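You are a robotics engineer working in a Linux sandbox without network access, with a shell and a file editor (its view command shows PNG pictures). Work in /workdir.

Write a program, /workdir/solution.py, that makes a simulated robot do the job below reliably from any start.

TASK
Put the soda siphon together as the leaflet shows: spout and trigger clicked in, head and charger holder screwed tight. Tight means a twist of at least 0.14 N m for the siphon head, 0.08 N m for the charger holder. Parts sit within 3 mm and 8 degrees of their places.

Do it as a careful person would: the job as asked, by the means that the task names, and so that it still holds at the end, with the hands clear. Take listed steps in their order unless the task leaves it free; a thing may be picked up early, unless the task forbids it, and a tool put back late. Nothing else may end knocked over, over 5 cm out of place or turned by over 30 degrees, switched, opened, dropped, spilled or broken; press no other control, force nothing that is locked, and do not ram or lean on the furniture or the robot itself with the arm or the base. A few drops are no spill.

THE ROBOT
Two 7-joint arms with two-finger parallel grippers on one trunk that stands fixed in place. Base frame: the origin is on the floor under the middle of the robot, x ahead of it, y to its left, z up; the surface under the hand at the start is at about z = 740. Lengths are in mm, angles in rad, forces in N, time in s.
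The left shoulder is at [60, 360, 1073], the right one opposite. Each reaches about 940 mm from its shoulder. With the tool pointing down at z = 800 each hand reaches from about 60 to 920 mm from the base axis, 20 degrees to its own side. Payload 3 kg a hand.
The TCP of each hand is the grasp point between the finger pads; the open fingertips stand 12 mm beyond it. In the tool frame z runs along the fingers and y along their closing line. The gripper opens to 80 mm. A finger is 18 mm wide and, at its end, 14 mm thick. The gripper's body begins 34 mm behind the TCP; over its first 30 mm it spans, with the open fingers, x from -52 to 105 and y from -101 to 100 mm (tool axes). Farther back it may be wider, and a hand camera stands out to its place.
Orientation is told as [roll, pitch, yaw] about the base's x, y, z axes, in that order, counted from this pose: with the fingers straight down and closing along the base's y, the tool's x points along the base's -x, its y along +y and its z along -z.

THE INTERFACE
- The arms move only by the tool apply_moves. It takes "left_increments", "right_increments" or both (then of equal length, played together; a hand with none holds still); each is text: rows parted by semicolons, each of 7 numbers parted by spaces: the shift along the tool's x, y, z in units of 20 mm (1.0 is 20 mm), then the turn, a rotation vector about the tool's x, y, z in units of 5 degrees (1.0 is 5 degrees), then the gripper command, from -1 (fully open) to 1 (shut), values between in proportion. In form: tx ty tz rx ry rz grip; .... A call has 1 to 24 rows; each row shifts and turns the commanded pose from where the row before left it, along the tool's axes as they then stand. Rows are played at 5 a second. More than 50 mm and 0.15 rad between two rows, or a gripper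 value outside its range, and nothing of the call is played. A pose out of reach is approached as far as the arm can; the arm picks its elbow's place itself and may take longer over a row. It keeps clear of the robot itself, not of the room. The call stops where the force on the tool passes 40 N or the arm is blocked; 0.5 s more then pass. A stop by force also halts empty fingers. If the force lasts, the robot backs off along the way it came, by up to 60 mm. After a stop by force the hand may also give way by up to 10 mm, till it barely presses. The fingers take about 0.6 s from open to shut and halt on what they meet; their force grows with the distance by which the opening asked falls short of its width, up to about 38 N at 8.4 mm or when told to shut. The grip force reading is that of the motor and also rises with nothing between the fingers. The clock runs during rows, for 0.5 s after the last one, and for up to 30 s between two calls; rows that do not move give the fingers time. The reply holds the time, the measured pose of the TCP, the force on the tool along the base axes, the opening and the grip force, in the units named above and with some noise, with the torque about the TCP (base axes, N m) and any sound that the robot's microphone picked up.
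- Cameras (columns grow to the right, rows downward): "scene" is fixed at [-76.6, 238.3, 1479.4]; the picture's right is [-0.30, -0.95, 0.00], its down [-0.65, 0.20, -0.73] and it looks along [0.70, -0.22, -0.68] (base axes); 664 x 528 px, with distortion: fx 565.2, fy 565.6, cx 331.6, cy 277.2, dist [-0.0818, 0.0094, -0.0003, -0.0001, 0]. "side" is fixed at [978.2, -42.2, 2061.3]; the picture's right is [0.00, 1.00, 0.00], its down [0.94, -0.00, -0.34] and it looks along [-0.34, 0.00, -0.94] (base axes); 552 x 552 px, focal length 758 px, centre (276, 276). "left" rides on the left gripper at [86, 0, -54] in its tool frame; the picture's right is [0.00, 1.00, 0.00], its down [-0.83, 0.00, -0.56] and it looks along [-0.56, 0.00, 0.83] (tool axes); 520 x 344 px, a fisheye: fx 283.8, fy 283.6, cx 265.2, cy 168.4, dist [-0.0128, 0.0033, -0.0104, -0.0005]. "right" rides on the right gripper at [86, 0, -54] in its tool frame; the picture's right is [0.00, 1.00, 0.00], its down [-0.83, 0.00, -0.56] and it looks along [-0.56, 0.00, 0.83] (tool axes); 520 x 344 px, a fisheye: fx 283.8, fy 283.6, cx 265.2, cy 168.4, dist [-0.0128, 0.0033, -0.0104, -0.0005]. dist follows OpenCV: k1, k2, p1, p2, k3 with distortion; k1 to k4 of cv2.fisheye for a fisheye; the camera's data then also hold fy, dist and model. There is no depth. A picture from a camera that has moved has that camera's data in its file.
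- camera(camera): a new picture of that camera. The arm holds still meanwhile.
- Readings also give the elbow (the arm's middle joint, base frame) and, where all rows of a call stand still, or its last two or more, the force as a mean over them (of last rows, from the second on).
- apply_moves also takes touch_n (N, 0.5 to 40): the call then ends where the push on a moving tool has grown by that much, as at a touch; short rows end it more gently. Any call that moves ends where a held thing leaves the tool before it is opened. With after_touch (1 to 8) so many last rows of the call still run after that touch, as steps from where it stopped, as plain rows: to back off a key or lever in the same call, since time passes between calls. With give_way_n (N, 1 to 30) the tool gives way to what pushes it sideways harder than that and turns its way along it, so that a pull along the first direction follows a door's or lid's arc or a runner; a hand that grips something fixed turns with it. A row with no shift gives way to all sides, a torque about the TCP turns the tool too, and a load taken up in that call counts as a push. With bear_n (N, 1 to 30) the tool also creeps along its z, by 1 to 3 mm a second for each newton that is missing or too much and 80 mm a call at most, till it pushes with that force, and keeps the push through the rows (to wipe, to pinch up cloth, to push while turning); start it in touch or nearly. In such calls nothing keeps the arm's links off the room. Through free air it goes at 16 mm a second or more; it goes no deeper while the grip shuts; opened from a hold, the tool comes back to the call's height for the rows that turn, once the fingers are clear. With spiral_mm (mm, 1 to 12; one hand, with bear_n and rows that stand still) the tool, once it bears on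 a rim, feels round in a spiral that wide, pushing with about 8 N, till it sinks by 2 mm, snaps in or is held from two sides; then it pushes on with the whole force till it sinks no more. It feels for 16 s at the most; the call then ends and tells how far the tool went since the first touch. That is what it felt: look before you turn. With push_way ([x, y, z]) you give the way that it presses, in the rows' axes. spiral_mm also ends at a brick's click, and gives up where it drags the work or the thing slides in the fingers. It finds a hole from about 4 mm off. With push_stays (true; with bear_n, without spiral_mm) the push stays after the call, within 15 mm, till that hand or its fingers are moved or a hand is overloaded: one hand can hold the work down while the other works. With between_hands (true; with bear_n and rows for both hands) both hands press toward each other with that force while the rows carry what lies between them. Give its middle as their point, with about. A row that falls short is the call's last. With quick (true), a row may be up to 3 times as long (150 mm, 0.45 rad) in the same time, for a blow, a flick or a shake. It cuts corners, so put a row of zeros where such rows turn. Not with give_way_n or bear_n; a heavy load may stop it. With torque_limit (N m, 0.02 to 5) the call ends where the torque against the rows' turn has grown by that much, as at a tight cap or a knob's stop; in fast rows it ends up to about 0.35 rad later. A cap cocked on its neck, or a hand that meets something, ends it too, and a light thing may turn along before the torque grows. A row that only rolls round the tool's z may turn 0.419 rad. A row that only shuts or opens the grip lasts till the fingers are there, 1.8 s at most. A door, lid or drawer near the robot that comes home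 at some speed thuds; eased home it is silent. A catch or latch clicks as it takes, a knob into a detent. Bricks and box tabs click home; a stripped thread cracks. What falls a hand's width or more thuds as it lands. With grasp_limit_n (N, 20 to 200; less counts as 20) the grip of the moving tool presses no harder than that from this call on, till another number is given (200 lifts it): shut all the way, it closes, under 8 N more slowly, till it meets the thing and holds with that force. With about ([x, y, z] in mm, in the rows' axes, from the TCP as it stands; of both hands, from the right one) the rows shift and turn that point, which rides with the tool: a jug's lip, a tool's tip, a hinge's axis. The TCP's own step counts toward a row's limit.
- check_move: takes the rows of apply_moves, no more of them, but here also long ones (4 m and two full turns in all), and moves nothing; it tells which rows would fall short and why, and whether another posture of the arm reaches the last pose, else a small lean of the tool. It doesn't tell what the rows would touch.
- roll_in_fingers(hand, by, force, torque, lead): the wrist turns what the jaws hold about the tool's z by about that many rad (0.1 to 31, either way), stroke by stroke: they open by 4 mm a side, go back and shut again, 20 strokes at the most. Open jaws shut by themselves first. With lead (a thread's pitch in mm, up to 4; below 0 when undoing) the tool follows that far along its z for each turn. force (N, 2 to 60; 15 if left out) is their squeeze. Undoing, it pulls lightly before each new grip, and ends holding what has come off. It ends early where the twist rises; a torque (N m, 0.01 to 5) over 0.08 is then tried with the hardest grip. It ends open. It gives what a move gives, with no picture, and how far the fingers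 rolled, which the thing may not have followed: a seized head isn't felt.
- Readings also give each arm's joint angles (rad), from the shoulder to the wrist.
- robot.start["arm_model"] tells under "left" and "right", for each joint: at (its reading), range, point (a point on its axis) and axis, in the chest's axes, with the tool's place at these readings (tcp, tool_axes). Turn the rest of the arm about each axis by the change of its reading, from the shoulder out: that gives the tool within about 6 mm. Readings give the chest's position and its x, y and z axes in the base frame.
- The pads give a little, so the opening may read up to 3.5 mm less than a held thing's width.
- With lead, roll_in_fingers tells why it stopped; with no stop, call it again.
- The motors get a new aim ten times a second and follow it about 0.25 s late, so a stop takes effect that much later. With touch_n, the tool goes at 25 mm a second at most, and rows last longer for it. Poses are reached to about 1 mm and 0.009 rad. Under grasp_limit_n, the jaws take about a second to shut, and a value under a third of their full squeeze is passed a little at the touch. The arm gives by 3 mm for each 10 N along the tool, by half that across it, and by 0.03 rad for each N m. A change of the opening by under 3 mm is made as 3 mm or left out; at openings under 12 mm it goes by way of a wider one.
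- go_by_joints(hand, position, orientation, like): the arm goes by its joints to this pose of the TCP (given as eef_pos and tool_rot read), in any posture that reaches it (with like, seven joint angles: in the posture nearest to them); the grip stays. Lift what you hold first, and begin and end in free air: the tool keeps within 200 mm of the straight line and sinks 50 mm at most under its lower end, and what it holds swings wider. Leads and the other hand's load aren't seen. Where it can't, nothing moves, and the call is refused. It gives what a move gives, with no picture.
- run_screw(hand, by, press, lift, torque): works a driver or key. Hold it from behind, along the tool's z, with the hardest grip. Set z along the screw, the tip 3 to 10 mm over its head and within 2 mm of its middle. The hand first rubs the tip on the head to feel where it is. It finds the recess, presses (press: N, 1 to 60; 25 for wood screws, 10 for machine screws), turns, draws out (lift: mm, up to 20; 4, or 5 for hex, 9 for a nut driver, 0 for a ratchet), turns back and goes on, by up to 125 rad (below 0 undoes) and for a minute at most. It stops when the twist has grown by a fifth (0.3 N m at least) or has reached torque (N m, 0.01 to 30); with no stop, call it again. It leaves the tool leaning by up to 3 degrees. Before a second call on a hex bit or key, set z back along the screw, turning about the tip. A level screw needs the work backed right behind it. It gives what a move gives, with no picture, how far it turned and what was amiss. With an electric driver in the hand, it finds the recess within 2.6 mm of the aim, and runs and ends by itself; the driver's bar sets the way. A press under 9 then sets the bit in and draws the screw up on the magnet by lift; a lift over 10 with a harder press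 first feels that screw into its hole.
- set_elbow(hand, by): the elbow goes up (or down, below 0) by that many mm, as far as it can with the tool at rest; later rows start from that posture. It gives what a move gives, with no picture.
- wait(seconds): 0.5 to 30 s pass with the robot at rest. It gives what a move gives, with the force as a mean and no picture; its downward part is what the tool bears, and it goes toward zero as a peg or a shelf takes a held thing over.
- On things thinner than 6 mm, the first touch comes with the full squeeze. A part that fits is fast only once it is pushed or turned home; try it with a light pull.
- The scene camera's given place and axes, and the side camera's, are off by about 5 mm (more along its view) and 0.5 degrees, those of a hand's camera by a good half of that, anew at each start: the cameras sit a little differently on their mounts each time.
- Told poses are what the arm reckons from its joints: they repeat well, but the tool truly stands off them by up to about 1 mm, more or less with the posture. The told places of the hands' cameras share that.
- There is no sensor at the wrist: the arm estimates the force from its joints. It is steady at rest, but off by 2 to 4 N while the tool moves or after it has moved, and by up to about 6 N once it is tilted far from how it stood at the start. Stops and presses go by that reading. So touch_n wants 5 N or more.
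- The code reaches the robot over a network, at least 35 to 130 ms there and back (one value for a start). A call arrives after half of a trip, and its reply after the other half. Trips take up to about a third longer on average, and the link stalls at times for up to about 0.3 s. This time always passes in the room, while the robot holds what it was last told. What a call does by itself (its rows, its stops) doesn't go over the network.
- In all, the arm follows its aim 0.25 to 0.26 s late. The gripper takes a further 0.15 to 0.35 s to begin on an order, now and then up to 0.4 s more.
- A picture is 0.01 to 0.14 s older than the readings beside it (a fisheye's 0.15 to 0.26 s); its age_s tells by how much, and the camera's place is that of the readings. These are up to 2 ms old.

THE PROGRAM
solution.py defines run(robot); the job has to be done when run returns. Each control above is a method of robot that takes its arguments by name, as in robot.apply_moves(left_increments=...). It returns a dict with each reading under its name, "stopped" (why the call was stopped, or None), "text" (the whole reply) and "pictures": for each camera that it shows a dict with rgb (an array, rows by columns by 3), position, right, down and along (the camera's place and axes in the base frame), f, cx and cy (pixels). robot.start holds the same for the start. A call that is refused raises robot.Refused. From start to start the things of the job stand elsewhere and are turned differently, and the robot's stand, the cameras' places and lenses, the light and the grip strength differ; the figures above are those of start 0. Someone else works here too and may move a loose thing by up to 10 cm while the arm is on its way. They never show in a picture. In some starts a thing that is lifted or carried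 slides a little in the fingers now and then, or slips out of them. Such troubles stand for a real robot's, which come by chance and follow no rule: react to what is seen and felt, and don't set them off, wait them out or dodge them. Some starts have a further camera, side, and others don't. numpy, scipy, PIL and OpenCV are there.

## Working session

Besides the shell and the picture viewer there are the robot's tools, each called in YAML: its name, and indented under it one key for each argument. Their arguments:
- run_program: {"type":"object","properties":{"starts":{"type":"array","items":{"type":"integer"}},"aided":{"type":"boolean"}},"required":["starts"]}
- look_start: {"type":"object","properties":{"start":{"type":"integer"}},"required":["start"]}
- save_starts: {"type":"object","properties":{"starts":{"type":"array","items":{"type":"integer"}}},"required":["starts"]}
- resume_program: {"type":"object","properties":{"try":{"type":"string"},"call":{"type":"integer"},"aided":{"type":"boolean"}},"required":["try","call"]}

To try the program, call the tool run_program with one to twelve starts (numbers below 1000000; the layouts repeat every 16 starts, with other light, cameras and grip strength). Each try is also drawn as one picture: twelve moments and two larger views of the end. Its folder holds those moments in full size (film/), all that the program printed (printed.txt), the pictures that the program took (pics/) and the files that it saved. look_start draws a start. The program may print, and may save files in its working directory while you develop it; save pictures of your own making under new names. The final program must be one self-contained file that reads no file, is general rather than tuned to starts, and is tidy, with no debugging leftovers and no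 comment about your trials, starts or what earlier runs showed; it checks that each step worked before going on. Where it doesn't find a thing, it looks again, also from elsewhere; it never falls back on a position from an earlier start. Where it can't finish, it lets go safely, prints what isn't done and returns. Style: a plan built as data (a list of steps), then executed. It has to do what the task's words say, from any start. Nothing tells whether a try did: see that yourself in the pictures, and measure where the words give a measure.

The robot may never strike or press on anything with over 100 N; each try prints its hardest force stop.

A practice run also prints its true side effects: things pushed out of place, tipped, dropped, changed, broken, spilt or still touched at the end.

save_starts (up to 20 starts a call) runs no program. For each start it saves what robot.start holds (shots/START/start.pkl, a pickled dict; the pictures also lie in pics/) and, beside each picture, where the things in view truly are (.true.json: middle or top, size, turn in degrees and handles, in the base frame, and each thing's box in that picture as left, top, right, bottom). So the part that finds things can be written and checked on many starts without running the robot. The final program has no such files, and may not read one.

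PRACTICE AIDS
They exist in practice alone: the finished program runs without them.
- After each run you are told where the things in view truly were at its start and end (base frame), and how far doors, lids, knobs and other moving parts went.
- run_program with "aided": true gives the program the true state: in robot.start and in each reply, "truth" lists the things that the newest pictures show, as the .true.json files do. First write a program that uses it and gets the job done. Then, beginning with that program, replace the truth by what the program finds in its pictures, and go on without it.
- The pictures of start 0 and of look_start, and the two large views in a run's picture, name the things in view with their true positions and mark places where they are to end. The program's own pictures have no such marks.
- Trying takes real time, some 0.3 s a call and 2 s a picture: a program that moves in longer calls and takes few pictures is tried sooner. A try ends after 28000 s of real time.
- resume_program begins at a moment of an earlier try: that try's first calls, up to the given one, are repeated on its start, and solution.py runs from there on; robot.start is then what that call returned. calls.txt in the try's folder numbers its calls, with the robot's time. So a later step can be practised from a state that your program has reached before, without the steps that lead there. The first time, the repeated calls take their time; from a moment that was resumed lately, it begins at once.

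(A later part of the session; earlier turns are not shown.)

```bash
cd /workdir && cat src/f_finder.py src/g_pilot.py
```

```text
# ---------------------------------------------------------------- finding things in pictures

FOUND = 0.36


def paint(name, looks):
    """How much some pixels look like the thing, from 0 to 1."""
    low, high = np.array(PAINTS[name], np.float32).T
    return np.prod(np.clip(0.5 + np.minimum(looks - low, high - looks) / np.float32(PAINT_BLUR), 0, 1), -1)


def judged(name, found, views, blockers):
    """A fit, marked down where the colour inside its outline is not the thing's."""
    points = carry(found.place, SHAPES[name].balls[:, :3])
    looks = np.concatenate([sample(view.looks, view.project(points[view.shows(points, blockers)])) for view in views])
    agreement = paint(name, looks).mean() if len(looks) else 0.0
    return Fit(found.place, found.score * min(1.0, 0.4 + 2 * agreement))


def likely_spots(name, rest, views, middle, radius):
    """The places round a middle where the pictures agree on the thing's colour, best first."""
    shape, step = SHAPES[name], 4.0
    line = np.arange(-radius, radius + step, step)
    spots = (middle + np.dstack([*np.meshgrid(line, line), np.zeros((len(line),) * 2)])).astype(np.float32)
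    top = carry(rest, shape.points)[:, 2].max()
    total = np.zeros(spots.shape[:2] + (2,)) + [0, 1]
    for view in views:
        image = np.dstack([paint(name, view.looks) * view.free, view.free])
        for height in (0.5 * top, 0.85 * top):
            total += sample(image, view.project(spots + np.float32(height * Z)))
    agreed, width = total[..., 0] / total[..., 1], max(np.median(shape.size) / 4, 6) / step
    agreed = ndimage.gaussian_filter(agreed, 0.7 * width) - 0.8 * ndimage.gaussian_filter(agreed, 2.5 * width)
    peaks = (agreed == ndimage.maximum_filter(agreed, int(4 * max(width, 3)) + 1)) & (agreed > 0.15 * agreed.max())
    return spots[peaks][np.argsort(-agreed[peaks])].astype(float)


def nearest_views(views, point, blockers, count=8):
    showing = [view for view in views if view.shows(point[None], blockers)[0]]
    return sorted(showing, key=lambda view: norm(view.eye - point))[:count]


def slide(shape, starts, views, shifts, step, blockers):
    """Each start, shifted to where its outline matches the pictures best; the best of them first."""
    marks, totals = np.zeros((len(starts), len(shifts))), np.full(len(starts), 1.0)
    for view in views:
        blur = 0.35 * step * view.focal[0] / norm(view.eye - starts[0][:3, 3])
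        grain = cv2.GaussianBlur(view.grain, (0, 0), blur)
        for index, start in enumerate(starts):
            outline = view.outline(shape, start, blockers)
            points, pixels, normals, weights = (column[::max(1, len(column) // 60)] for column in outline)
            slopes = view.project(carry(start, points)[:, None] + np.eye(3)) - pixels[:, None]
            wanted = np.column_stack([normals[:, 0] ** 2 - normals[:, 1] ** 2, 2 * normals[:, 0] * normals[:, 1]])
            marks[index] += np.einsum("psk,pk->s", sample(grain, pixels[:, None] + shifts @ slopes),
                                      wanted * weights[:, None])
            totals[index] += weights.sum()
    return [pose(shifts[marks[k].argmax()]) @ starts[k] for k in np.argsort(-marks.max(1) / totals)]


def track(shape, starts, shifts, views, spread, blockers, pivot=None):
    """Fits a shape where it was, at the first start, unless another start or a shift of it fits clearly better."""
    still = fit(shape, starts[0], views, spread, 4.0, blockers, pivot)
    moved = best_of(fit(shape, start, views, spread, 3.0, blockers, pivot)
                    for start in slide(shape, starts, views, shifts, 2.0, blockers)[:2])
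    return moved if moved.score > still.score + 0.03 else still


def spins_unseen(name, place):
    return name in ROUND and abs(place[2, 2]) > 0.9


def freedom(name, place, scene):
    """How far a loose thing may be off a guess: on the block, or off the table, it may be raised or lean."""
    spin = 0 if spins_unseen(name, place) else 6
    if scene.on_block(name, place) or carry(place, SHAPES[name].points)[:, 2].min() > scene.table + 5:
        return 3, 3, 4, 6, 6, spin
    return 3, 3, 0.3, 0, 0, spin


def examine(name, rests, spot, views, scene):
    """The best fit of a thing near a spot."""
    shape, blockers = SHAPES[name], scene.blockers(name)
    views = nearest_views(views, spot + carry(rests[0], shape.middle), blockers)
    if len(views) < 2:
        return best_of([])
    radius = 10 + 0.4 * np.ptp(carry(rests[0], shape.points)[:, :2], axis=0).max()
    step = max(3.0, radius / 11)
    starts = [pose(spot) @ turn(Z, yaw) @ rest for rest in rests
              for yaw in ([0] if spins_unseen(name, rest) else range(0, 360, 15))]
    shifts = lattice((-radius, -radius, 0), (radius, radius, 0), step)
    if any(scene.on_block(name, start) for start in starts):
        shifts = np.vstack([shifts, shifts + PLATE_TOP * Z])
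    fits = (fit(shape, start, views, freedom(name, start, scene), 4.0, blockers)
            for start in slide(shape, starts, views[:5], shifts, step, blockers)[:4])
    found = best_of(found for found in fits if scene.may_be_at(name, found.place))
    if found.score > 0:
        found = fit(shape, found.place, views, freedom(name, found.place, scene), 3.0, blockers)
    return judged(name, found, views, blockers)


def find(name, ups, views, scene, middle, radius):
    """The best fit of a thing that lies with one of some sides up, within a radius of a middle."""
    rests = [SHAPES[name].resting(up) for up in ups]
    spots = likely_spots(name, rests[0], views, np.r_[middle[:2], scene.table], radius)
    spots = [spot for spot in spots if scene.has_room(name, np.r_[spot + 12 * Z, 3][None], ["block"])]
    return best_of(examine(name, rests, spot, views, scene) for spot in spots[:4 if name == "bottle" else 7])


def find_leaflet(spots, table):
    """Solids for the leaning leaflet and for the unseen room behind it."""
    spots = spots[spots[:, 2] > table + 15]
    if len(spots) < 50:
        return []
    corners = spots[np.random.default_rng(0).integers(len(spots), size=(400, 3))]
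    normals = unit(np.cross(corners[:, 1] - corners[:, 0], corners[:, 2] - corners[:, 0]))
    near = np.abs(normals @ spots.T - np.sum(normals * corners[:, 0], 1)[:, None]) < 3
    sheet = spots[near[(near.sum(1) * (np.abs(np.abs(normals[:, 2]) - 0.5) < 0.35)).argmax()]]
    if len(sheet) < 50:
        return []
    middle = sheet.mean(0)
    normal = np.linalg.svd(sheet - middle, full_matrices=False)[2][2]
    axes = axes_zy(normal * np.sign(normal[2]), Z)
    foot = middle - axes[:, 1] * (middle[2] - table) / axes[2, 1]
    ends = np.percentile((sheet - foot) @ axes[:, 0], (0.5, 99.5))
    far = norm(foot[:2] + np.outer(ends, axes[:2, 0])).argmax()
    low, high = ends + np.where(np.arange(2) == far, 300, 32) * (-1, 1)
    depth, height = LEAFLET_LENGTH * norm(axes[:2, 1]), LEAFLET_LENGTH * axes[2, 1]
    level = pose(foot, axes_zy(Z, axes[:, 1]))
    return [box((low, 0, -60), (high, LEAFLET_LENGTH, 1), pose(foot, axes)),
            box((low, depth, 0), (high, 1000, height), level),
            box((low - 200, depth + 60, 0), (high + 200, 1000, height), level)]


# ---------------------------------------------------------------- what stands where, and ways round it

FAR = 40.0
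HEADROOM = 335.0
TABLE_GUESS = 740.0


def gap_to(solids, balls):
    """The room between some solids and each set of balls, up to FAR."""
    flat = balls.reshape(-1, 4)
    gaps = np.full(len(flat), FAR)
    x, y, z, radius = np.ascontiguousarray(flat.T)
    for solid in solids:
        middle, extent = solid.frame[:3, 3], np.abs(solid.frame[:3, :3]) @ solid.half + FAR
        near = np.flatnonzero(z - radius < middle[2] + extent[2])
        near = near[(np.abs(x[near] - middle[0]) - radius[near] < extent[0])
                    & (np.abs(y[near] - middle[1]) - radius[near] < extent[1])]
        gaps[near] = np.minimum(gaps[near], solid.distance(flat[near, :3]) - radius[near])
    return gaps.reshape(balls.shape[:-1]).min(-1)


def ball_solids(balls):
    return [Solid(pose(ball[:3]), (ball[3],) * 3, True) for ball in balls]


@dataclass
class Scene:
    """What is known of the things on the table."""
    table: float = TABLE_GUESS
    places: dict = field(default_factory=dict)
    away: set = field(default_factory=set)  # held or lost: their places are only where they were last
    siphon: list = field(default_factory=lambda: ["bottle"])
    clutter: list = field(default_factory=list)
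    decoys: list = field(default_factory=list)

    def knows(self, name):
        return name in self.places and name not in self.away

    def group(self, name):
        return self.siphon if name in self.siphon else [name]

    def note(self, name, place):
        """Notes a thing's place; what is joined with it goes along."""
        if name in self.places:
            change = place @ inverse(self.places[name])
            self.places.update({other: change @ self.places[other] for other in self.group(name)})
        self.places[name] = place
        self.away.discard(name)

    def lose(self, name, place):
        self.places[name] = place
        self.away.add(name)

    def home(self, name):
        return self.places[JOINTS[name].host] @ JOINTS[name].home

    def hulls(self, names):
        return [solid.moved(self.places[name]) for name in names if self.knows(name) for solid in SHAPES[name].hull]

    def cores(self, names):
        return [solid.moved(self.places[name]) for name in names if self.knows(name) for solid in SHAPES[name].core]

    def solids(self, without=()):
        return [solid.grown(5) for solid in self.clutter] + self.hulls(set(self.places) - set(without))

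    def blockers(self, name):
        """The big things that may hide a thing from a camera."""
        others = {"bottle", "block", "head"} - set(self.group(name))
        return self.clutter[:1] + [solid for solid in self.cores(others) if min(solid.half) > 5]

    def on_block(self, name, place):
        """Whether a part lies over the drying block's plate."""
        if name in ("block", "bottle") or not self.knows("block"):
            return False
        points = carry(inverse(self.places["block"]) @ place, SHAPES[name].points)
        return bool(np.all(np.abs(points[:, :2]) < SHAPES["block"].size[:2] / 2 + 2, 1).any())

    def has_room(self, name, balls, without=()):
        """Whether a thing could fill some balls, for all else that is known."""
        others = set(self.places) - {*without, *self.group(name)}
        return name == "block" or gap_to(self.clutter[1:] + self.hulls(others), balls) > -3

    def may_be_at(self, name, place):
        """Whether there is room there, and close looks have not found the place empty twice."""
        empty = sum(name == other and norm(place[:3, 3] - spot) < 8 for other, spot in self.decoys)
        balls = carry_balls([place], SHAPES[name].balls)[0]
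        return empty < 2 and self.has_room(name, balls, ["block"] * (name == "tube"))


@dataclass
class Load:
    """A part in a hand, its pose in the tool's frame and its width between the fingers."""
    name: str
    seat: np.ndarray
    width: float


@dataclass
class Route:
    """Poses from free air down to a goal, with the posture at the first."""
    hand: str
    poses: np.ndarray
    joints: np.ndarray
    index: int
    merit: float


def best_route(routes):
    return max(routes, key=lambda route: route.merit, default=None)


def rider(opening, load=None):
    """Balls round a hand and its load; those of the hand's body keep some more distance."""
    balls = [HAND_BALLS + [0, 0, 0, 3], finger_balls(opening)]
    if load:
        balls.append(carry_balls([load.seat], SHAPES[load.name].balls)[0])
    return np.vstack(balls)


def hand_solids(tool, opening):
    return [solid.moved(tool) for solid in HAND_BODY + finger_solids(opening)]


class Pilot:
    """Plans and makes the arms' ways through free air."""

    def __init__(self, body, scene):
        self.body, self.scene = body, scene
        self.loads = dict.fromkeys(HANDS)
        self.parked = dict.fromkeys(HANDS, False)
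        self.exits = {}  # poses by way of which hands have to leave where they are

    def held_place(self, hand):
        return self.body.tool(hand) @ self.loads[hand].seat

    def hand_solids(self, hand):
        return hand_solids(self.body.tool(hand), self.body.opening(hand))

    def arm_solids(self, hand):
        """A whole arm as it stands."""
        load = self.loads[hand]
        held = [solid.moved(self.held_place(hand)) for solid in SHAPES[load.name].hull] if load else []
        return self.hand_solids(hand) + held + ball_solids(self.body.arms[hand].balls(self.body.joints(hand))[0])

    def lift_needed(self, tools, balls):
        """How far the poses have to rise until all that rides on them is well above everything on the table."""
        lowest = (tools[:, 2, :3] @ balls[:, :3].T - balls[:, 3]).min(1) + tools[:, 2, 3]
        top = max([self.scene.table + HEADROOM] + [self.scene.places[name][2, 3] + SHAPES[name].size[2] + 70
                                                   for name in self.scene.siphon[1:]])
        return np.maximum(top - lowest, 0)

    def routes(self, hand, ways, balls, solids, costs=0.0, least=1.0, high_balls=None):
        """The usable ones of some ways (each a few poses), best first; each starts in free air."""
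        ways, arm = np.asarray(ways), self.body.arms[hand]
        gates = raised(ways[:, 0], self.lift_needed(ways[:, 0], balls if high_balls is None else high_balls))
        ways = np.concatenate([arm.within_reach(gates)[:, None], ways], 1)
        gaps, margins, joints = np.full(len(ways), FAR), np.ones(len(ways)), np.zeros((len(ways), 7))
        left = np.flatnonzero((arm.stretch(ways.reshape(-1, 4, 4)).reshape(len(ways), -1) < FULL_STRETCH).all(1))
        for stage in range(ways.shape[1] - 1, -1, -1):
            for share in (0, 0.12, 0.3, 0.6) if stage else (0,):
                riding = carry_balls(ways[left, stage], balls)
                riding[..., :3] += share * (ways[left, stage - 1] - ways[left, stage])[:, None, :3, 3]
                gaps[left] = np.minimum(gaps[left], gap_to(solids, riding))
                left = left[(gaps[left] > least) & ((riding[..., 2] - riding[..., 3]).min(1) > self.scene.table + 0.5)]
            if len(left) == 0:
                return []
            joints[left], ok = arm.solve(ways[left, stage], None if stage == ways.shape[1] - 1 else joints[left])
            margins[left] = np.minimum(margins[left], arm.margin(joints[left]))
            links = arm.balls(joints[left]) + [0, 0, 0, 5]
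            gaps[left] = np.minimum(gaps[left], gap_to(solids, links))
            left = left[ok & (margins[left] > 0.04) & (gaps[left] > least)
                        & ((links[..., 2] - links[..., 3]).min(1) > self.scene.table)]
        merit = 2 * np.log(np.clip(gaps, 0.1, 15) / 15) + 2 * np.log(np.clip(margins, 0.01, 0.4) / 0.4) - costs
        return [Route(hand, ways[k], joints[k], k, merit[k]) for k in sorted(left, key=lambda k: -merit[k])]

    def check_load(self, hand):
        load = self.loads[hand]
        if load and self.body.opening(hand) < 2:
            self.scene.lose(load.name, self.held_place(hand))
            self.loads[hand] = None
            raise Trouble(f"the {load.name} slipped out of the {hand} hand")

    def arrive(self, hand, stopped):
        """Checks the load after a move, and hands on why the move was stopped."""
        self.parked[hand] = False
        if stopped and self.loads[hand]:
            self.body.call("wait", seconds=0.8)
        self.check_load(hand)
        return stopped

    def feel(self, hand, targets, step, touch):
        """Goes slowly through the targets; tells whether it met something."""
        return bool(self.arrive(hand, self.body.follow(hand, targets, step, touch_n=touch)))

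    def move(self, hand, targets, step=25.0, **options):
        if stopped := self.arrive(hand, self.body.follow(hand, targets, step, **options)):
            raise Trouble(f"the {hand} hand was stopped: {stopped}")

    def aim(self, hand, point, target, tolerance=0.4):
        """Brings a point of the tool's frame to a target, making up for what the arm falls short."""
        for _ in range(4):
            miss = target - carry(self.body.tool(hand), point)
            if norm(miss[:2]) < tolerance and abs(miss[2]) < 1:
                break
            self.move(hand, [pose(miss) @ self.body.tool(hand)])

    def ease(self, hand):
        """Takes back a downward push."""
        for _ in range(3):
            if (push := self.body.force(hand)[2]) < 5:
                break
            self.move(hand, [raised(self.body.tool(hand), 0.35 * push)], 4)

    def rise(self, hand):
        if hand in self.exits:
            self.move(hand, [self.exits.pop(hand)])
        here = self.body.tool(hand)[None]
        lift = self.lift_needed(here, rider(self.body.opening(hand), self.loads[hand]))[0]
        if lift > 5:
            self.move(hand, self.body.arms[hand].within_reach([raised(here[0], lift * k / 3) for k in (1, 2, 3)]), 30)

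    def swing(self, hand, target, joints):
        self.rise(hand)
        if stopped := self.arrive(hand, self.body.swing(hand, target, joints)):
            raise Trouble(f"the {hand} arm was stopped: {stopped}")

    def park(self, hand):
        if not self.parked[hand]:
            arm = self.body.arms[hand]
            target = pose(arm.shoulder + [240, np.sign(arm.shoulder[1]) * 160, 180], TOOL_DOWN)
            self.swing(hand, target, arm.solve([target])[0][0])
            self.parked[hand] = True

    def enter(self, route, stages=1):
        """Swings to the route's start and goes down its first stages."""
        self.swing(route.hand, route.poses[0], route.joints)
        self.move(route.hand, route.poses[1:1 + stages])

    def back_off(self, hand, distance=55.0):
        self.move(hand, [self.body.tool(hand) @ shift(z=-distance)], 15)
```

```bash
cd /workdir && cat src/h_scout.py src/z_plan.py
```

```text
# ---------------------------------------------------------------- looking for things and at them

# Sights of the left hand, mirrored for the right: x of the spot looked at, the view's heading, its lean.
SWEEP = [(350, 0, 10), (560, 0, 35), (820, -15, 38), (760, -70, 22), (560, -90, 35), (360, -130, 28),
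         (480, 180, 25), (420, 70, 25), (720, 35, 25)]
OVERVIEW = (260, 40, -160)
SEARCH_ORDER = ("bottle", "tube", "head", "holder", "sleeve", "seal", "trigger", "spout", "charger")


class Scout:
    """Finds and measures the things with the hand cameras."""

    def __init__(self, pilot):
        self.pilot, self.body, self.scene = pilot, pilot.body, pilot.scene
        self.middle = np.array([580.0, 0.0, 0.0])
        self.sightings = {}
        self.ground = None

    def tour(self, hand, sights, height=400.0):
        """Pictures of the table from free air; a sight is x, y, heading and lean."""
        self.pilot.park(OTHER[hand])
        arm, views = self.body.arms[hand], []
        if not self.pilot.loads[hand]:
            self.pilot.rise(hand)
            self.body.jaws(hand, WIDEST)
        for x, y, way, lean in sights:
            spot, way = np.array([x, y, self.scene.table]), heading(way)
            tool = camera_at(spot + height * (Z - way * np.tan(np.radians(lean))), spot, way)[None]
            tool = raised(tool, self.pilot.lift_needed(tool, rider(WIDEST, self.pilot.loads[hand])))
            tool = arm.within_reach(tool)
            joints, ok = arm.solve(tool)
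            if ok[0] and arm.margin(joints)[0] > 0.05:
                try:
                    self.pilot.swing(hand, tool[0], joints[0])
                except Refusal:
                    continue
                views.append(self.body.look(hand))
        return views

    def sweep(self):
        return [view for hand, side in zip(HANDS, (1, -1))
                for view in self.tour(hand, [(x, self.middle[1], side * way, lean) for x, way, lean in SWEEP])]

    def look_round(self, spot):
        hand = min(HANDS, key=lambda h: norm(self.body.arms[h].shoulder - spot) + 200 * bool(self.pilot.loads[h]))
        outward = bearing(spot - self.body.arms[hand].shoulder)
        return self.tour(hand, [(*spot[:2], outward + way, lean)
                                for way, lean in ((-120, 20), (-55, 25), (0, 12), (0, 35), (55, 25), (120, 20))])

    def survey(self):
        """Finds the bottle, looks the table over round it, calibrates the cameras and finds all things."""
        views = []
        for hand, side in zip(HANDS, (1, -1)):
            views += self.tour(hand, [(520, side * y, 0, 15) for y in OVERVIEW], 520)
            bottle = find("bottle", [Z], views, self.scene, self.middle, 650)
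            if bottle.score > FOUND:
                self.middle[1] = bottle.place[1, 3]
                break
        views = self.sweep()
        self.body.mounts, offsets, spots = calibrate(views)
        views = [view.recalibrated(self.body.mounts[view.hand], offsets[view.hand]) for view in views]
        self.body.offsets = {hand: self.body.offsets[hand] + offsets[hand] for hand in HANDS}
        self.map(views, spots)

    def map(self, views, spots):
        self.scene.clutter = find_leaflet(spots, self.scene.table)
        for name in SEARCH_ORDER:
            self.spot(name, views, self.middle, 450, [USUAL_RESTS[name]])
        if not self.scene.knows("bottle"):
            raise Trouble("the bottle is nowhere to be seen")
        rises = [fit(SHAPES[name], place, self.sightings[name], (2, 2, 4, 0, 0, 0), 3.0,
                     self.scene.blockers(name)).place[2, 3] - place[2, 3]
                 for name, place in self.scene.places.items() if not self.scene.on_block(name, place)]
        self.scene.table += np.median(rises)
        self.scene.places = {name: raised(place, np.median(rises)) for name, place in self.scene.places.items()}
        self.ground = np.vstack([carry(place, SHAPES[name].middle)[:2] for name, place in self.scene.places.items()])

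    def spot(self, name, views, middle, radius, rests):
        """Looks for a thing in some views; rests are sets of sides that may be up."""
        fits = []
        if name == "tube" and self.spot("block", views, middle, radius, [[Z]]):
            place, blockers = self.scene.places["block"] @ TUBE_HOLE, self.scene.blockers(name)
            near = nearest_views(views, carry(place, SHAPES[name].middle), blockers)
            if self.scene.may_be_at(name, place):
                fits.append(fit(SHAPES[name], place, near, (2, 2, 1, 1, 1, 0), 3.0, blockers))
        if best_of(fits).score < FOUND:
            fits += [find(name, ups, views, self.scene, middle, radius) for ups in rests]
        found = best_of(fits)
        if found.score < FOUND:
            return False
        self.scene.note(name, found.place)
        self.sightings[name] = nearest_views(views, carry(found.place, SHAPES[name].middle), self.scene.blockers(name))
        return True

    def need(self, name):
        """Looks for a lost thing: round where it was last, then over the whole table."""
        if self.scene.knows(name):
            return
        rests = [USUAL_RESTS[name]] + [[up] for up in FALLEN_RESTS[name]]
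        last = carry(self.scene.places[name], SHAPES[name].middle) if name in self.scene.places else None
        if not (last is not None and self.spot(name, self.look_round(last), last, 220, rests)
                or self.spot(name, self.sweep(), self.middle, 550, rests)):
            raise Trouble(f"the {name} is nowhere to be seen")
        if name == "bottle" and "head" in self.scene.siphon:
            self.follow_siphon(self.sightings[name], range(0, 360, 10))

    def confirm(self, name, hand):
        """Measures a loose part from close above; gives its place if that is much as it was known."""
        view, shape, place = self.body.look(hand), SHAPES[name], self.scene.places[name]
        spread, blockers = freedom(name, place, self.scene), self.scene.blockers(name)
        found = best_of(judged(name, fit(shape, start, [view], spread, 6.0, blockers), [view], blockers)
                        for start in [place] + [place @ twin for twin in TWINS.get(name, [])])
        if found.score < FOUND:
            self.scene.lose(name, place)
            self.scene.decoys.append((name, place[:3, 3]))
            raise Trouble(f"the {name} is not where it was")
        found = fit(shape, found.place, [view] + self.sightings[name], spread, 2.0, blockers)
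        self.scene.note(name, found.place)
        if norm(carry(found.place, shape.points) - carry(place, shape.points)).max() > 12:
            self.sightings[name] = []
            raise Trouble(f"the {name} lies otherwise than it did")
        return found.place

    def screens(self, without=()):
        """The hands, their loads and the siphon, as far as they hide other things."""
        solids = self.scene.cores(set(self.scene.siphon) - set(without))
        for hand, load in self.pilot.loads.items():
            solids += self.pilot.hand_solids(hand)
            if load and load.name not in without:
                solids += [solid.moved(self.pilot.held_place(hand)) for solid in SHAPES[load.name].core]
        return solids

    def follow_load(self, hand, views):
        """Measures how a part sits between the fingers, where it may have slid or swung."""
        load, tool = self.pilot.loads[hand], self.body.tool(hand)
        starts = [tool @ turn(Y, angle) @ load.seat for angle in sorted(range(-40, 41, 5), key=abs)]
        found = track(SHAPES[load.name], starts, lattice((-14, 0, -14), (14, 0, 14), 2) @ tool[:3, :3].T, views,
                      (2, 0.6, 2, 1.5, 4, 1.5), self.screens([load.name]), tool)
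        if found.score < FOUND:
            raise Trouble(f"the {load.name} cannot be made out in the {hand} hand")
        load.seat = inverse(tool) @ found.place

    def follow_siphon(self, views, spins=(0, -12, 12, -24, 24)):
        """Measures where the siphon stands and, once it has its head, how it is turned."""
        name = "head" if "head" in self.scene.siphon else "bottle"
        place = self.scene.places[name]
        found = track(SHAPES[name], [place @ turn(Z, spin) for spin in (spins if name == "head" else [0])],
                      lattice((-16, -16, 0), (16, 16, 0), 2), views, (2, 2, 0.5, 0, 0, 4 * (name == "head")),
                      self.screens([name]), place)
        if found.score < FOUND:
            self.scene.away.add("bottle")
            raise Trouble("the siphon is not where it was")
        self.scene.note(name, found.place)

    def measure(self, name, place, views):
        """Fits a part that should sit in the siphon, at about a place."""
        blockers = self.screens([name])
        spin = 0 if name in ROUND else 3
        found = track(SHAPES[name], [place], lattice((-2, -2, -2), (2, 2, 14), 2), views, (2, 2, 3, 4, 4, spin), blockers)
        return judged(name, found, views, blockers)

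    def watch(self, hand, point, tools):
        """Posts the other hand where its camera sees a point from the side, clear of some poses of this one."""
        opening = self.body.opening(hand)
        busy = self.pilot.arm_solids(hand) + [solid for tool in tools for solid in hand_solids(tool, opening)]
        screens = self.scene.hulls(self.scene.siphon) + self.pilot.hand_solids(hand) + self.scene.clutter[:1]
        screens = [solid for solid in screens if solid.distance(point) > 0]
        ways, costs = [], []
        for distance, dip, way in itertools.product((190, 230, 280, 340), (12, 25, 38), range(0, 360, 15)):
            sight = heading(way) * np.cos(np.radians(dip)) - Z * np.sin(np.radians(dip))
            eye = point - distance * sight
            if not any(solid.hides(point[None], eye)[0] for solid in screens):
                tool = camera_at(eye, point, Z)
                ways.append([pose(-60 * heading(way)) @ tool, tool])
                costs.append(distance / 40 + 4 * (1 - abs(sight @ tools[0][:3, 1])))
        solids = self.scene.solids() + [solid.grown(15) for solid in busy]
        route = best_route(self.pilot.routes(OTHER[hand], ways, rider(WIDEST), solids, np.array(costs)) if ways else [])
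        if not route:
            raise Trouble(f"the {OTHER[hand]} hand finds no place to watch from")
        self.body.jaws(route.hand, WIDEST)
        self.pilot.enter(route, 2)
        self.pilot.exits[route.hand] = route.poses[1]

    def both_look(self, hand):
        return [self.body.look(hand), self.body.look(OTHER[hand])]


# ---------------------------------------------------------------- the plan

ATTEMPTS = 8


@dataclass(frozen=True)
class Step:
    text: str
    action: object
    parts: tuple = ()


PLAN = [
    Step("find the parts", Fitter.survey),
    Step("put the sleeve into the bottle's neck", Fitter.put_in, ("sleeve",)),
    Step("put the seal into the neck", Fitter.put_in, ("seal",)),
    Step("put the dip tube through the seal", Fitter.put_in, ("tube",)),
    Step("set the head on the neck", Fitter.put_in, ("head",)),
    Step("screw the head tight", Fitter.screw, ("head",)),
    Step("click the spout in", Fitter.put_in, ("spout",)),
    Step("click the trigger in", Fitter.put_in, ("trigger",)),
    Step("stand the charger in the head", Fitter.put_in, ("charger",)),
    Step("set the holder over the charger", Fitter.put_in, ("holder",)),
    Step("screw the holder tight", Fitter.screw, ("holder",)),
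]
LAST_STEP = Step("take the hands clear", Fitter.clear_away)


def carry_out(step, fitter):
    """Tries a step until it has worked, now and then from a new grip; tells whether it has."""
    for attempt in range(ATTEMPTS):
        try:
            if attempt:
                fitter.withdraw()
            if attempt % 3 == 2:
                fitter.empty_hands()
            step.action(fitter, *step.parts)
            return True
        except Trouble as trouble:
            print(f"Trying to {step.text}: {trouble}")
    return False


def run(robot):
    fitter = Fitter(Porter(Scout(Pilot(Body(robot), Scene()))))
    undone = list(itertools.dropwhile(lambda step: carry_out(step, fitter), PLAN))
    if not carry_out(LAST_STEP, fitter):
        undone.append(LAST_STEP)
    print("Not done: " + "; ".join(step.text for step in undone) if undone else "The siphon is put together.")
```

```bash
cd /workdir && cat src/i_porter.py
```

```text
# ---------------------------------------------------------------- grips, and getting a part into the right one

CLEARANCE = 13.0
HOVER = 65.0
HANDOVER_COST, DETOUR_COST = 6.0, 14.0


@dataclass
class Grip:
    """A pose of the tool in a part's frame. Grips of one kind differ by a turn about a round part's axis."""
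    pose: np.ndarray
    width: float
    final: bool
    kind: int
    cost: float

    @property
    def span(self):
        return self.width + CLEARANCE


@cache
def grips(name):
    """All grips with which a hand fits round a part."""
    found, kinds = [], itertools.count()
    for pinch in PINCHES[name]:
        balls = np.vstack([HAND_BALLS, finger_balls(pinch.width + 2),
                           finger_balls(pinch.width + CLEARANCE) - [0, 0, 20, 0]])
        sides = (1,) if name in ROUND else (1, -1)
        for (rank, (x, z)), side, tilt in itertools.product(enumerate(pinch.pads), sides, range(-180, 180, 15)):
            axes = axes_zy(X if pinch.line[2] else -Z, side * pinch.line)
            frame = pose(pinch.point, axes) @ turn(Y, tilt) @ shift(-x, 0, -z)
            if gap_to(SHAPES[name].hull, carry_balls([frame], balls))[0] > 0:
                kind, final = next(kinds), abs(tilt) <= pinch.lean
                found += [Grip(turn(Z, spin) @ frame, pinch.width, final, kind, 0.5 * rank + final * abs(tilt) / 20)
                          for spin in (range(0, 360, 15) if name in ROUND else [0])]
    return found


class Porter:
    """Takes parts up, passes them from hand to hand and sets them down."""

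    def __init__(self, scout):
        self.scout, self.pilot, self.body, self.scene = scout, scout.pilot, scout.body, scout.scene

    def floors(self, name, tools, width):
        """For tools that hold a part at its place: how far above it the fingers or the part itself stop."""
        heights = np.arange(JOINTS[name].rest, JOINTS[name].loose + 0.1, 0.5)
        fingers = carry_balls(tools, np.vstack([finger_balls(width), finger_balls(width + CLEARANCE)]))
        solids = self.scene.hulls(self.scene.siphon)
        floors = np.full(len(tools), np.nan)
        for height in heights:
            left = np.flatnonzero(np.isnan(floors))
            floors[left[gap_to(solids, fingers[left] + [0, 0, height, 0]) > 0.45]] = height
        return floors

    def way_in(self, hand, name, seat, width):
        """The best route on which a hand can put in a part that it holds so."""
        home, arms = self.scene.home(name), self.body.arms
        homes = np.array([home @ turn(Z, spin) for spin in ([0] if name in SOCKETS else range(0, 360, 15))])
        tools = homes @ inverse(seat)
        floors = self.floors(name, tools, width)
        if not (usable := np.isfinite(floors)).any():
            return None
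        homes, tools, floors = homes[usable], tools[usable], floors[usable]
        farther = max((home[:3, 3] - arm.shoulder for arm in arms.values()), key=norm)
        costs = 4 * np.abs(homes[:, :3, 0] @ unit(farther)) * (name == "head") * (norm(farther) > 650)
        ways = np.stack([raised(tools, JOINTS[name].mouths[0] + 22), raised(tools, floors)], 1)
        span = width + CLEARANCE
        return best_route(self.pilot.routes(hand, ways, rider(span), self.scene.solids([name]), costs, 0.4,
                                            rider(span, Load(name, seat, width))))

    def ways_to(self, hand, name):
        """The best route to a loose part for each kind of grip, with that grip."""
        place, solids, found = self.scene.places[name], self.scene.solids([name]), {}
        for width in {pinch.width for pinch in PINCHES[name]}:
            choice = [grip for grip in grips(name) if grip.width == width and place[2, :3] @ grip.pose[:3, 2] < -0.6]
            if not choice:
                continue
            tools = place @ np.array([grip.pose for grip in choice])
            costs = np.degrees(np.arccos(np.minimum(-tools[:, 2, 2], 1))) / 20 + 8 * np.abs(tools[:, 2, 1])
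            for route in self.pilot.routes(hand, np.stack([tools @ shift(z=-HOVER), tools], 1), rider(width + CLEARANCE),
                                           solids, costs + [grip.cost for grip in choice], 0.5):
                found.setdefault(choice[route.index].kind, (route, choice[route.index]))
        return list(found.values())

    def takeover(self, name, given, width, worth):
        """The best grip with which a hand can take a part from the other's grip; worth rates it for putting in."""
        choice = [grip for grip in grips(name) if grip.final and np.isfinite(worth(grip))]
        if not choice:
            return None, -np.inf
        balls = rider(choice[0].span)
        balls = np.vstack([balls, balls - [0, 0, 30, 0]])
        solids = hand_solids(given, width) + hand_solids(given, width + CLEARANCE)[len(HAND_BODY):]
        gaps = gap_to(solids, carry_balls([grip.pose for grip in choice], balls))
        return max(((grip, worth(grip) + 2 * np.log(min(gap, 6) / 6) - grip.cost)
                    for grip, gap in zip(choice, gaps) if gap > 2), key=lambda pair: pair[1], default=(None, -np.inf))

    def plan_pick(self, name):
        """Chooses a route and a grip, and what is to follow: putting in, a handover or a move on the table."""
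        worths = {}

        def worth(hand, grip):
            if (hand, grip.kind) not in worths:
                route = self.way_in(hand, name, inverse(grip.pose), grip.width) if grip.final else None
                worths[hand, grip.kind] = route.merit if route else -np.inf
            return worths[hand, grip.kind]

        best, best_merit = None, -np.inf
        options = sorted((option for hand in HANDS for option in self.ways_to(hand, name)), key=lambda o: -o[0].merit)
        for route, grip in options:
            if route.merit <= best_merit:
                break
            sequels = [(worth(route.hand, grip), True, None), (-DETOUR_COST - 8, False, None)]
            if route.merit - HANDOVER_COST > max(best_merit, route.merit + sequels[0][0]):
                taken, merit = self.takeover(name, grip.pose, grip.width, lambda g: worth(OTHER[route.hand], g))
                sequels.append((merit - HANDOVER_COST, True, taken))
            merit, *sequel = max(sequels, key=lambda sequel: sequel[0])
            if route.merit + merit > best_merit:
                best, best_merit = (route, grip, *sequel), route.merit + merit
        if not best:
            self.scene.away.add(name)
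            raise Trouble(f"no hand can get at the {name}")
        return best

    def shut(self, hand, name, width):
        """Shuts the fingers; tells whether they have met something of that width."""
        self.body.jaws(hand, 0, grasp_limit_n=GENTLE.get(name, 200))
        return -4.5 < self.body.opening(hand) - width < 3 and self.body.opening(hand) > 2

    def reach_to(self, hand, target):
        """Brings open fingers round a part, along their own direction."""
        near = target @ shift(z=-18)
        met = self.pilot.feel(hand, [near], 10, 10)
        if not met:
            self.pilot.aim(hand, (0, 0, 0), near[:3, 3], 0.6)
            met = self.pilot.feel(hand, [target], 3, 7)
        if met and norm(self.body.tool(hand)[:3, 3] - target[:3, 3]) > 2.5:
            self.pilot.back_off(hand, 40)
            raise Trouble(f"the {hand} hand met something on its way to a grip")

    def pick(self, name, route, grip):
        hand = route.hand
        self.pilot.park(OTHER[hand])
        self.body.asked[hand] = grip.span
        self.pilot.enter(route)
        target = self.scout.confirm(name, hand) @ grip.pose
        self.reach_to(hand, target)
        if not self.shut(hand, name, grip.width):
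            self.body.jaws(hand, grip.span + 6)
            self.pilot.back_off(hand)
            raise Trouble(f"the {hand} hand missed the {name}")
        self.pilot.loads[hand] = Load(name, inverse(grip.pose), grip.width)
        self.scene.away.add(name)
        self.pilot.move(hand, [raised(target, 45)], 10)

    def let_go(self, hand):
        load, place = self.pilot.loads[hand], self.pilot.held_place(hand)
        self.pilot.loads[hand] = None
        self.scene.lose(load.name, place)
        self.body.jaws(hand, self.body.opening(hand) + CLEARANCE + 2)
        self.pilot.back_off(hand)

    def meeting(self, giver, taken):
        """The poses and postures in which one hand holds a part out and the other stands ready for it."""
        arms, taker, side = self.body.arms, OTHER[giver], np.sign(self.body.arms[giver].shoulder[1])
        spot = (470, np.clip(self.scout.ground[:, 1].mean(), -120, 200), self.scene.table + 450)
        parts = np.tile(pose(spot), (3000, 1, 1))
        parts[:, :3, :3] = Rotation.random(len(parts), np.random.default_rng(1)).as_matrix()
        gives, takes = parts @ inverse(self.pilot.loads[giver].seat), parts @ taken.pose
        keep = ((side * gives[:, 1, 2] < -0.3) & (side * takes[:, 1, 2] > 0.3)
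                & (np.maximum(gives[:, 2, 2], takes[:, 2, 2]) < 0.2))
        if not keep.any():
            raise Trouble("the hands cannot meet")
        gives, takes = gives[keep], takes[keep]
        readies = takes @ shift(z=-130)
        (give_joints, ok_a), (ready_joints, ok_b) = arms[giver].solve(gives), arms[taker].solve(readies)
        take_joints, ok_c = arms[taker].solve(takes, ready_joints)
        margins = np.min([arms[giver].margin(give_joints), arms[taker].margin(ready_joints),
                          arms[taker].margin(take_joints)], 0)
        merit = (np.minimum(margins, 0.5) - 0.3 * np.abs(gives[:, 2, 2] - takes[:, 2, 2])
                 - 0.2 * (np.abs(gives[:, 0, 2]) + np.abs(takes[:, 0, 2])))
        for k in sorted(np.flatnonzero(ok_a & ok_b & ok_c & (margins > 0.15)), key=lambda k: -merit[k]):
            giving, taking = arms[giver].balls(give_joints[k])[0], arms[taker].balls(take_joints[k])[0]
            if gap_to(ball_solids(giving), taking) > 20 and gap_to(self.scene.solids(), np.vstack([giving, taking])) > 20:
                return gives[k], give_joints[k], readies[k], ready_joints[k]
        raise Trouble("the hands cannot meet")

    def hand_over(self, giver, taken):
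        taker, load = OTHER[giver], self.pilot.loads[giver]
        give, give_joints, ready, ready_joints = self.meeting(giver, taken)
        self.pilot.swing(giver, give, give_joints)
        self.pilot.swing(taker, ready, ready_joints)
        self.pilot.exits[taker] = ready
        self.body.asked[taker] = taken.span
        self.pilot.move(taker, [ready @ shift(z=130 - HOVER)])
        self.scout.follow_load(giver, self.scout.both_look(giver))
        target = self.pilot.held_place(giver) @ taken.pose
        if gap_to(self.pilot.hand_solids(giver), carry_balls([target], rider(taken.span))[0]) < 0.5:
            raise Trouble(f"the {load.name} leaves no room for the {taker} hand")
        self.reach_to(taker, target)
        if not self.shut(taker, load.name, taken.width):
            self.body.jaws(taker, taken.span)
            raise Trouble(f"the {taker} hand missed the {load.name}")
        del self.pilot.exits[taker]
        self.pilot.loads.update({taker: Load(load.name, inverse(taken.pose), taken.width), giver: None})
        self.body.jaws(giver, load.width + CLEARANCE)
        self.pilot.back_off(giver, 110)
        self.pilot.park(giver)

    def free_spots(self):
        """Places among the things, and so on the table, with room round them; the handiest first."""
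        ground = self.scout.ground
        spots = lattice(ground.min(0), ground.max(0), 15)
        sides = ConvexHull(ground).equations
        spots = spots[(spots @ sides[:, :2].T + sides[:, 2]).max(1) < 0]
        spots = np.column_stack([spots, np.full(len(spots), self.scene.table)])
        room = np.min([solid.distance(spots + 10 * Z) for solid in self.scene.solids()], 0)
        reach = np.max([norm((spots - arm.shoulder)[:, :2]) for arm in self.body.arms.values()], 0)
        merit = np.minimum(room, 70) - 0.25 * np.maximum(reach - 720, 0)
        return [spots[k] for k in np.argsort(-merit) if room[k] > 25]

    def set_down(self, hand):
        """Sets a part down on a free place, in the rest that suits its grip best."""
        load = self.pilot.loads[hand]
        shape, balls = SHAPES[load.name], rider(load.width + CLEARANCE + 2, load)
        stances = []
        for rank, ups in enumerate((USUAL_RESTS[load.name], FALLEN_RESTS[load.name], [Z])):
            for up, spin in itertools.product(ups, range(0, 360, 15) if load.name in ROUND else [0]):
                tool = shape.resting(up) @ turn(Z, spin) @ inverse(load.seat)
                lift = 1 - (balls[:, :3] @ tool[2, :3] - balls[:, 3]).min() - tool[2, 3]
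                stances.append((4 * rank + lift + tool[2, 2] + 100 * max(tool[2, 2] + 0.6, 0), raised(tool, lift)))
        stance = min(stances, key=lambda stance: stance[0])[1]
        for spot in self.free_spots()[:40:4]:
            tools = np.array([pose(spot) @ turn(Z, yaw) @ stance for yaw in range(0, 360, 30)])
            ways = np.stack([raised(tools, 30), tools], 1)
            if route := best_route(self.pilot.routes(hand, ways, balls, self.scene.solids(), least=4)):
                self.pilot.park(OTHER[hand])
                self.pilot.enter(route)
                self.pilot.feel(hand, [raised(route.poses[-1], -2)], 3, 6)
                self.let_go(hand)
                return
        raise Trouble(f"there is no place to set the {load.name} down")

    def fetch(self, name):
        """Gets a part into a grip in which it can be put in; gives the route on which it is."""
        for _ in range(4):
            hand = next((hand for hand, load in self.pilot.loads.items() if load), None)
            if not hand:
                self.scout.need(name)
                route, grip, ready, taken = self.plan_pick(name)
                hand = route.hand
                self.pick(name, route, grip)
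                if not ready:
                    self.set_down(hand)
                    continue
                if taken:
                    self.hand_over(hand, taken)
                    hand = OTHER[hand]
            load = self.pilot.loads[hand]
            if route := self.way_in(hand, name, load.seat, load.width):
                return route
            self.set_down(hand)
        raise Trouble(f"the {name} cannot be brought into a good grip")
```

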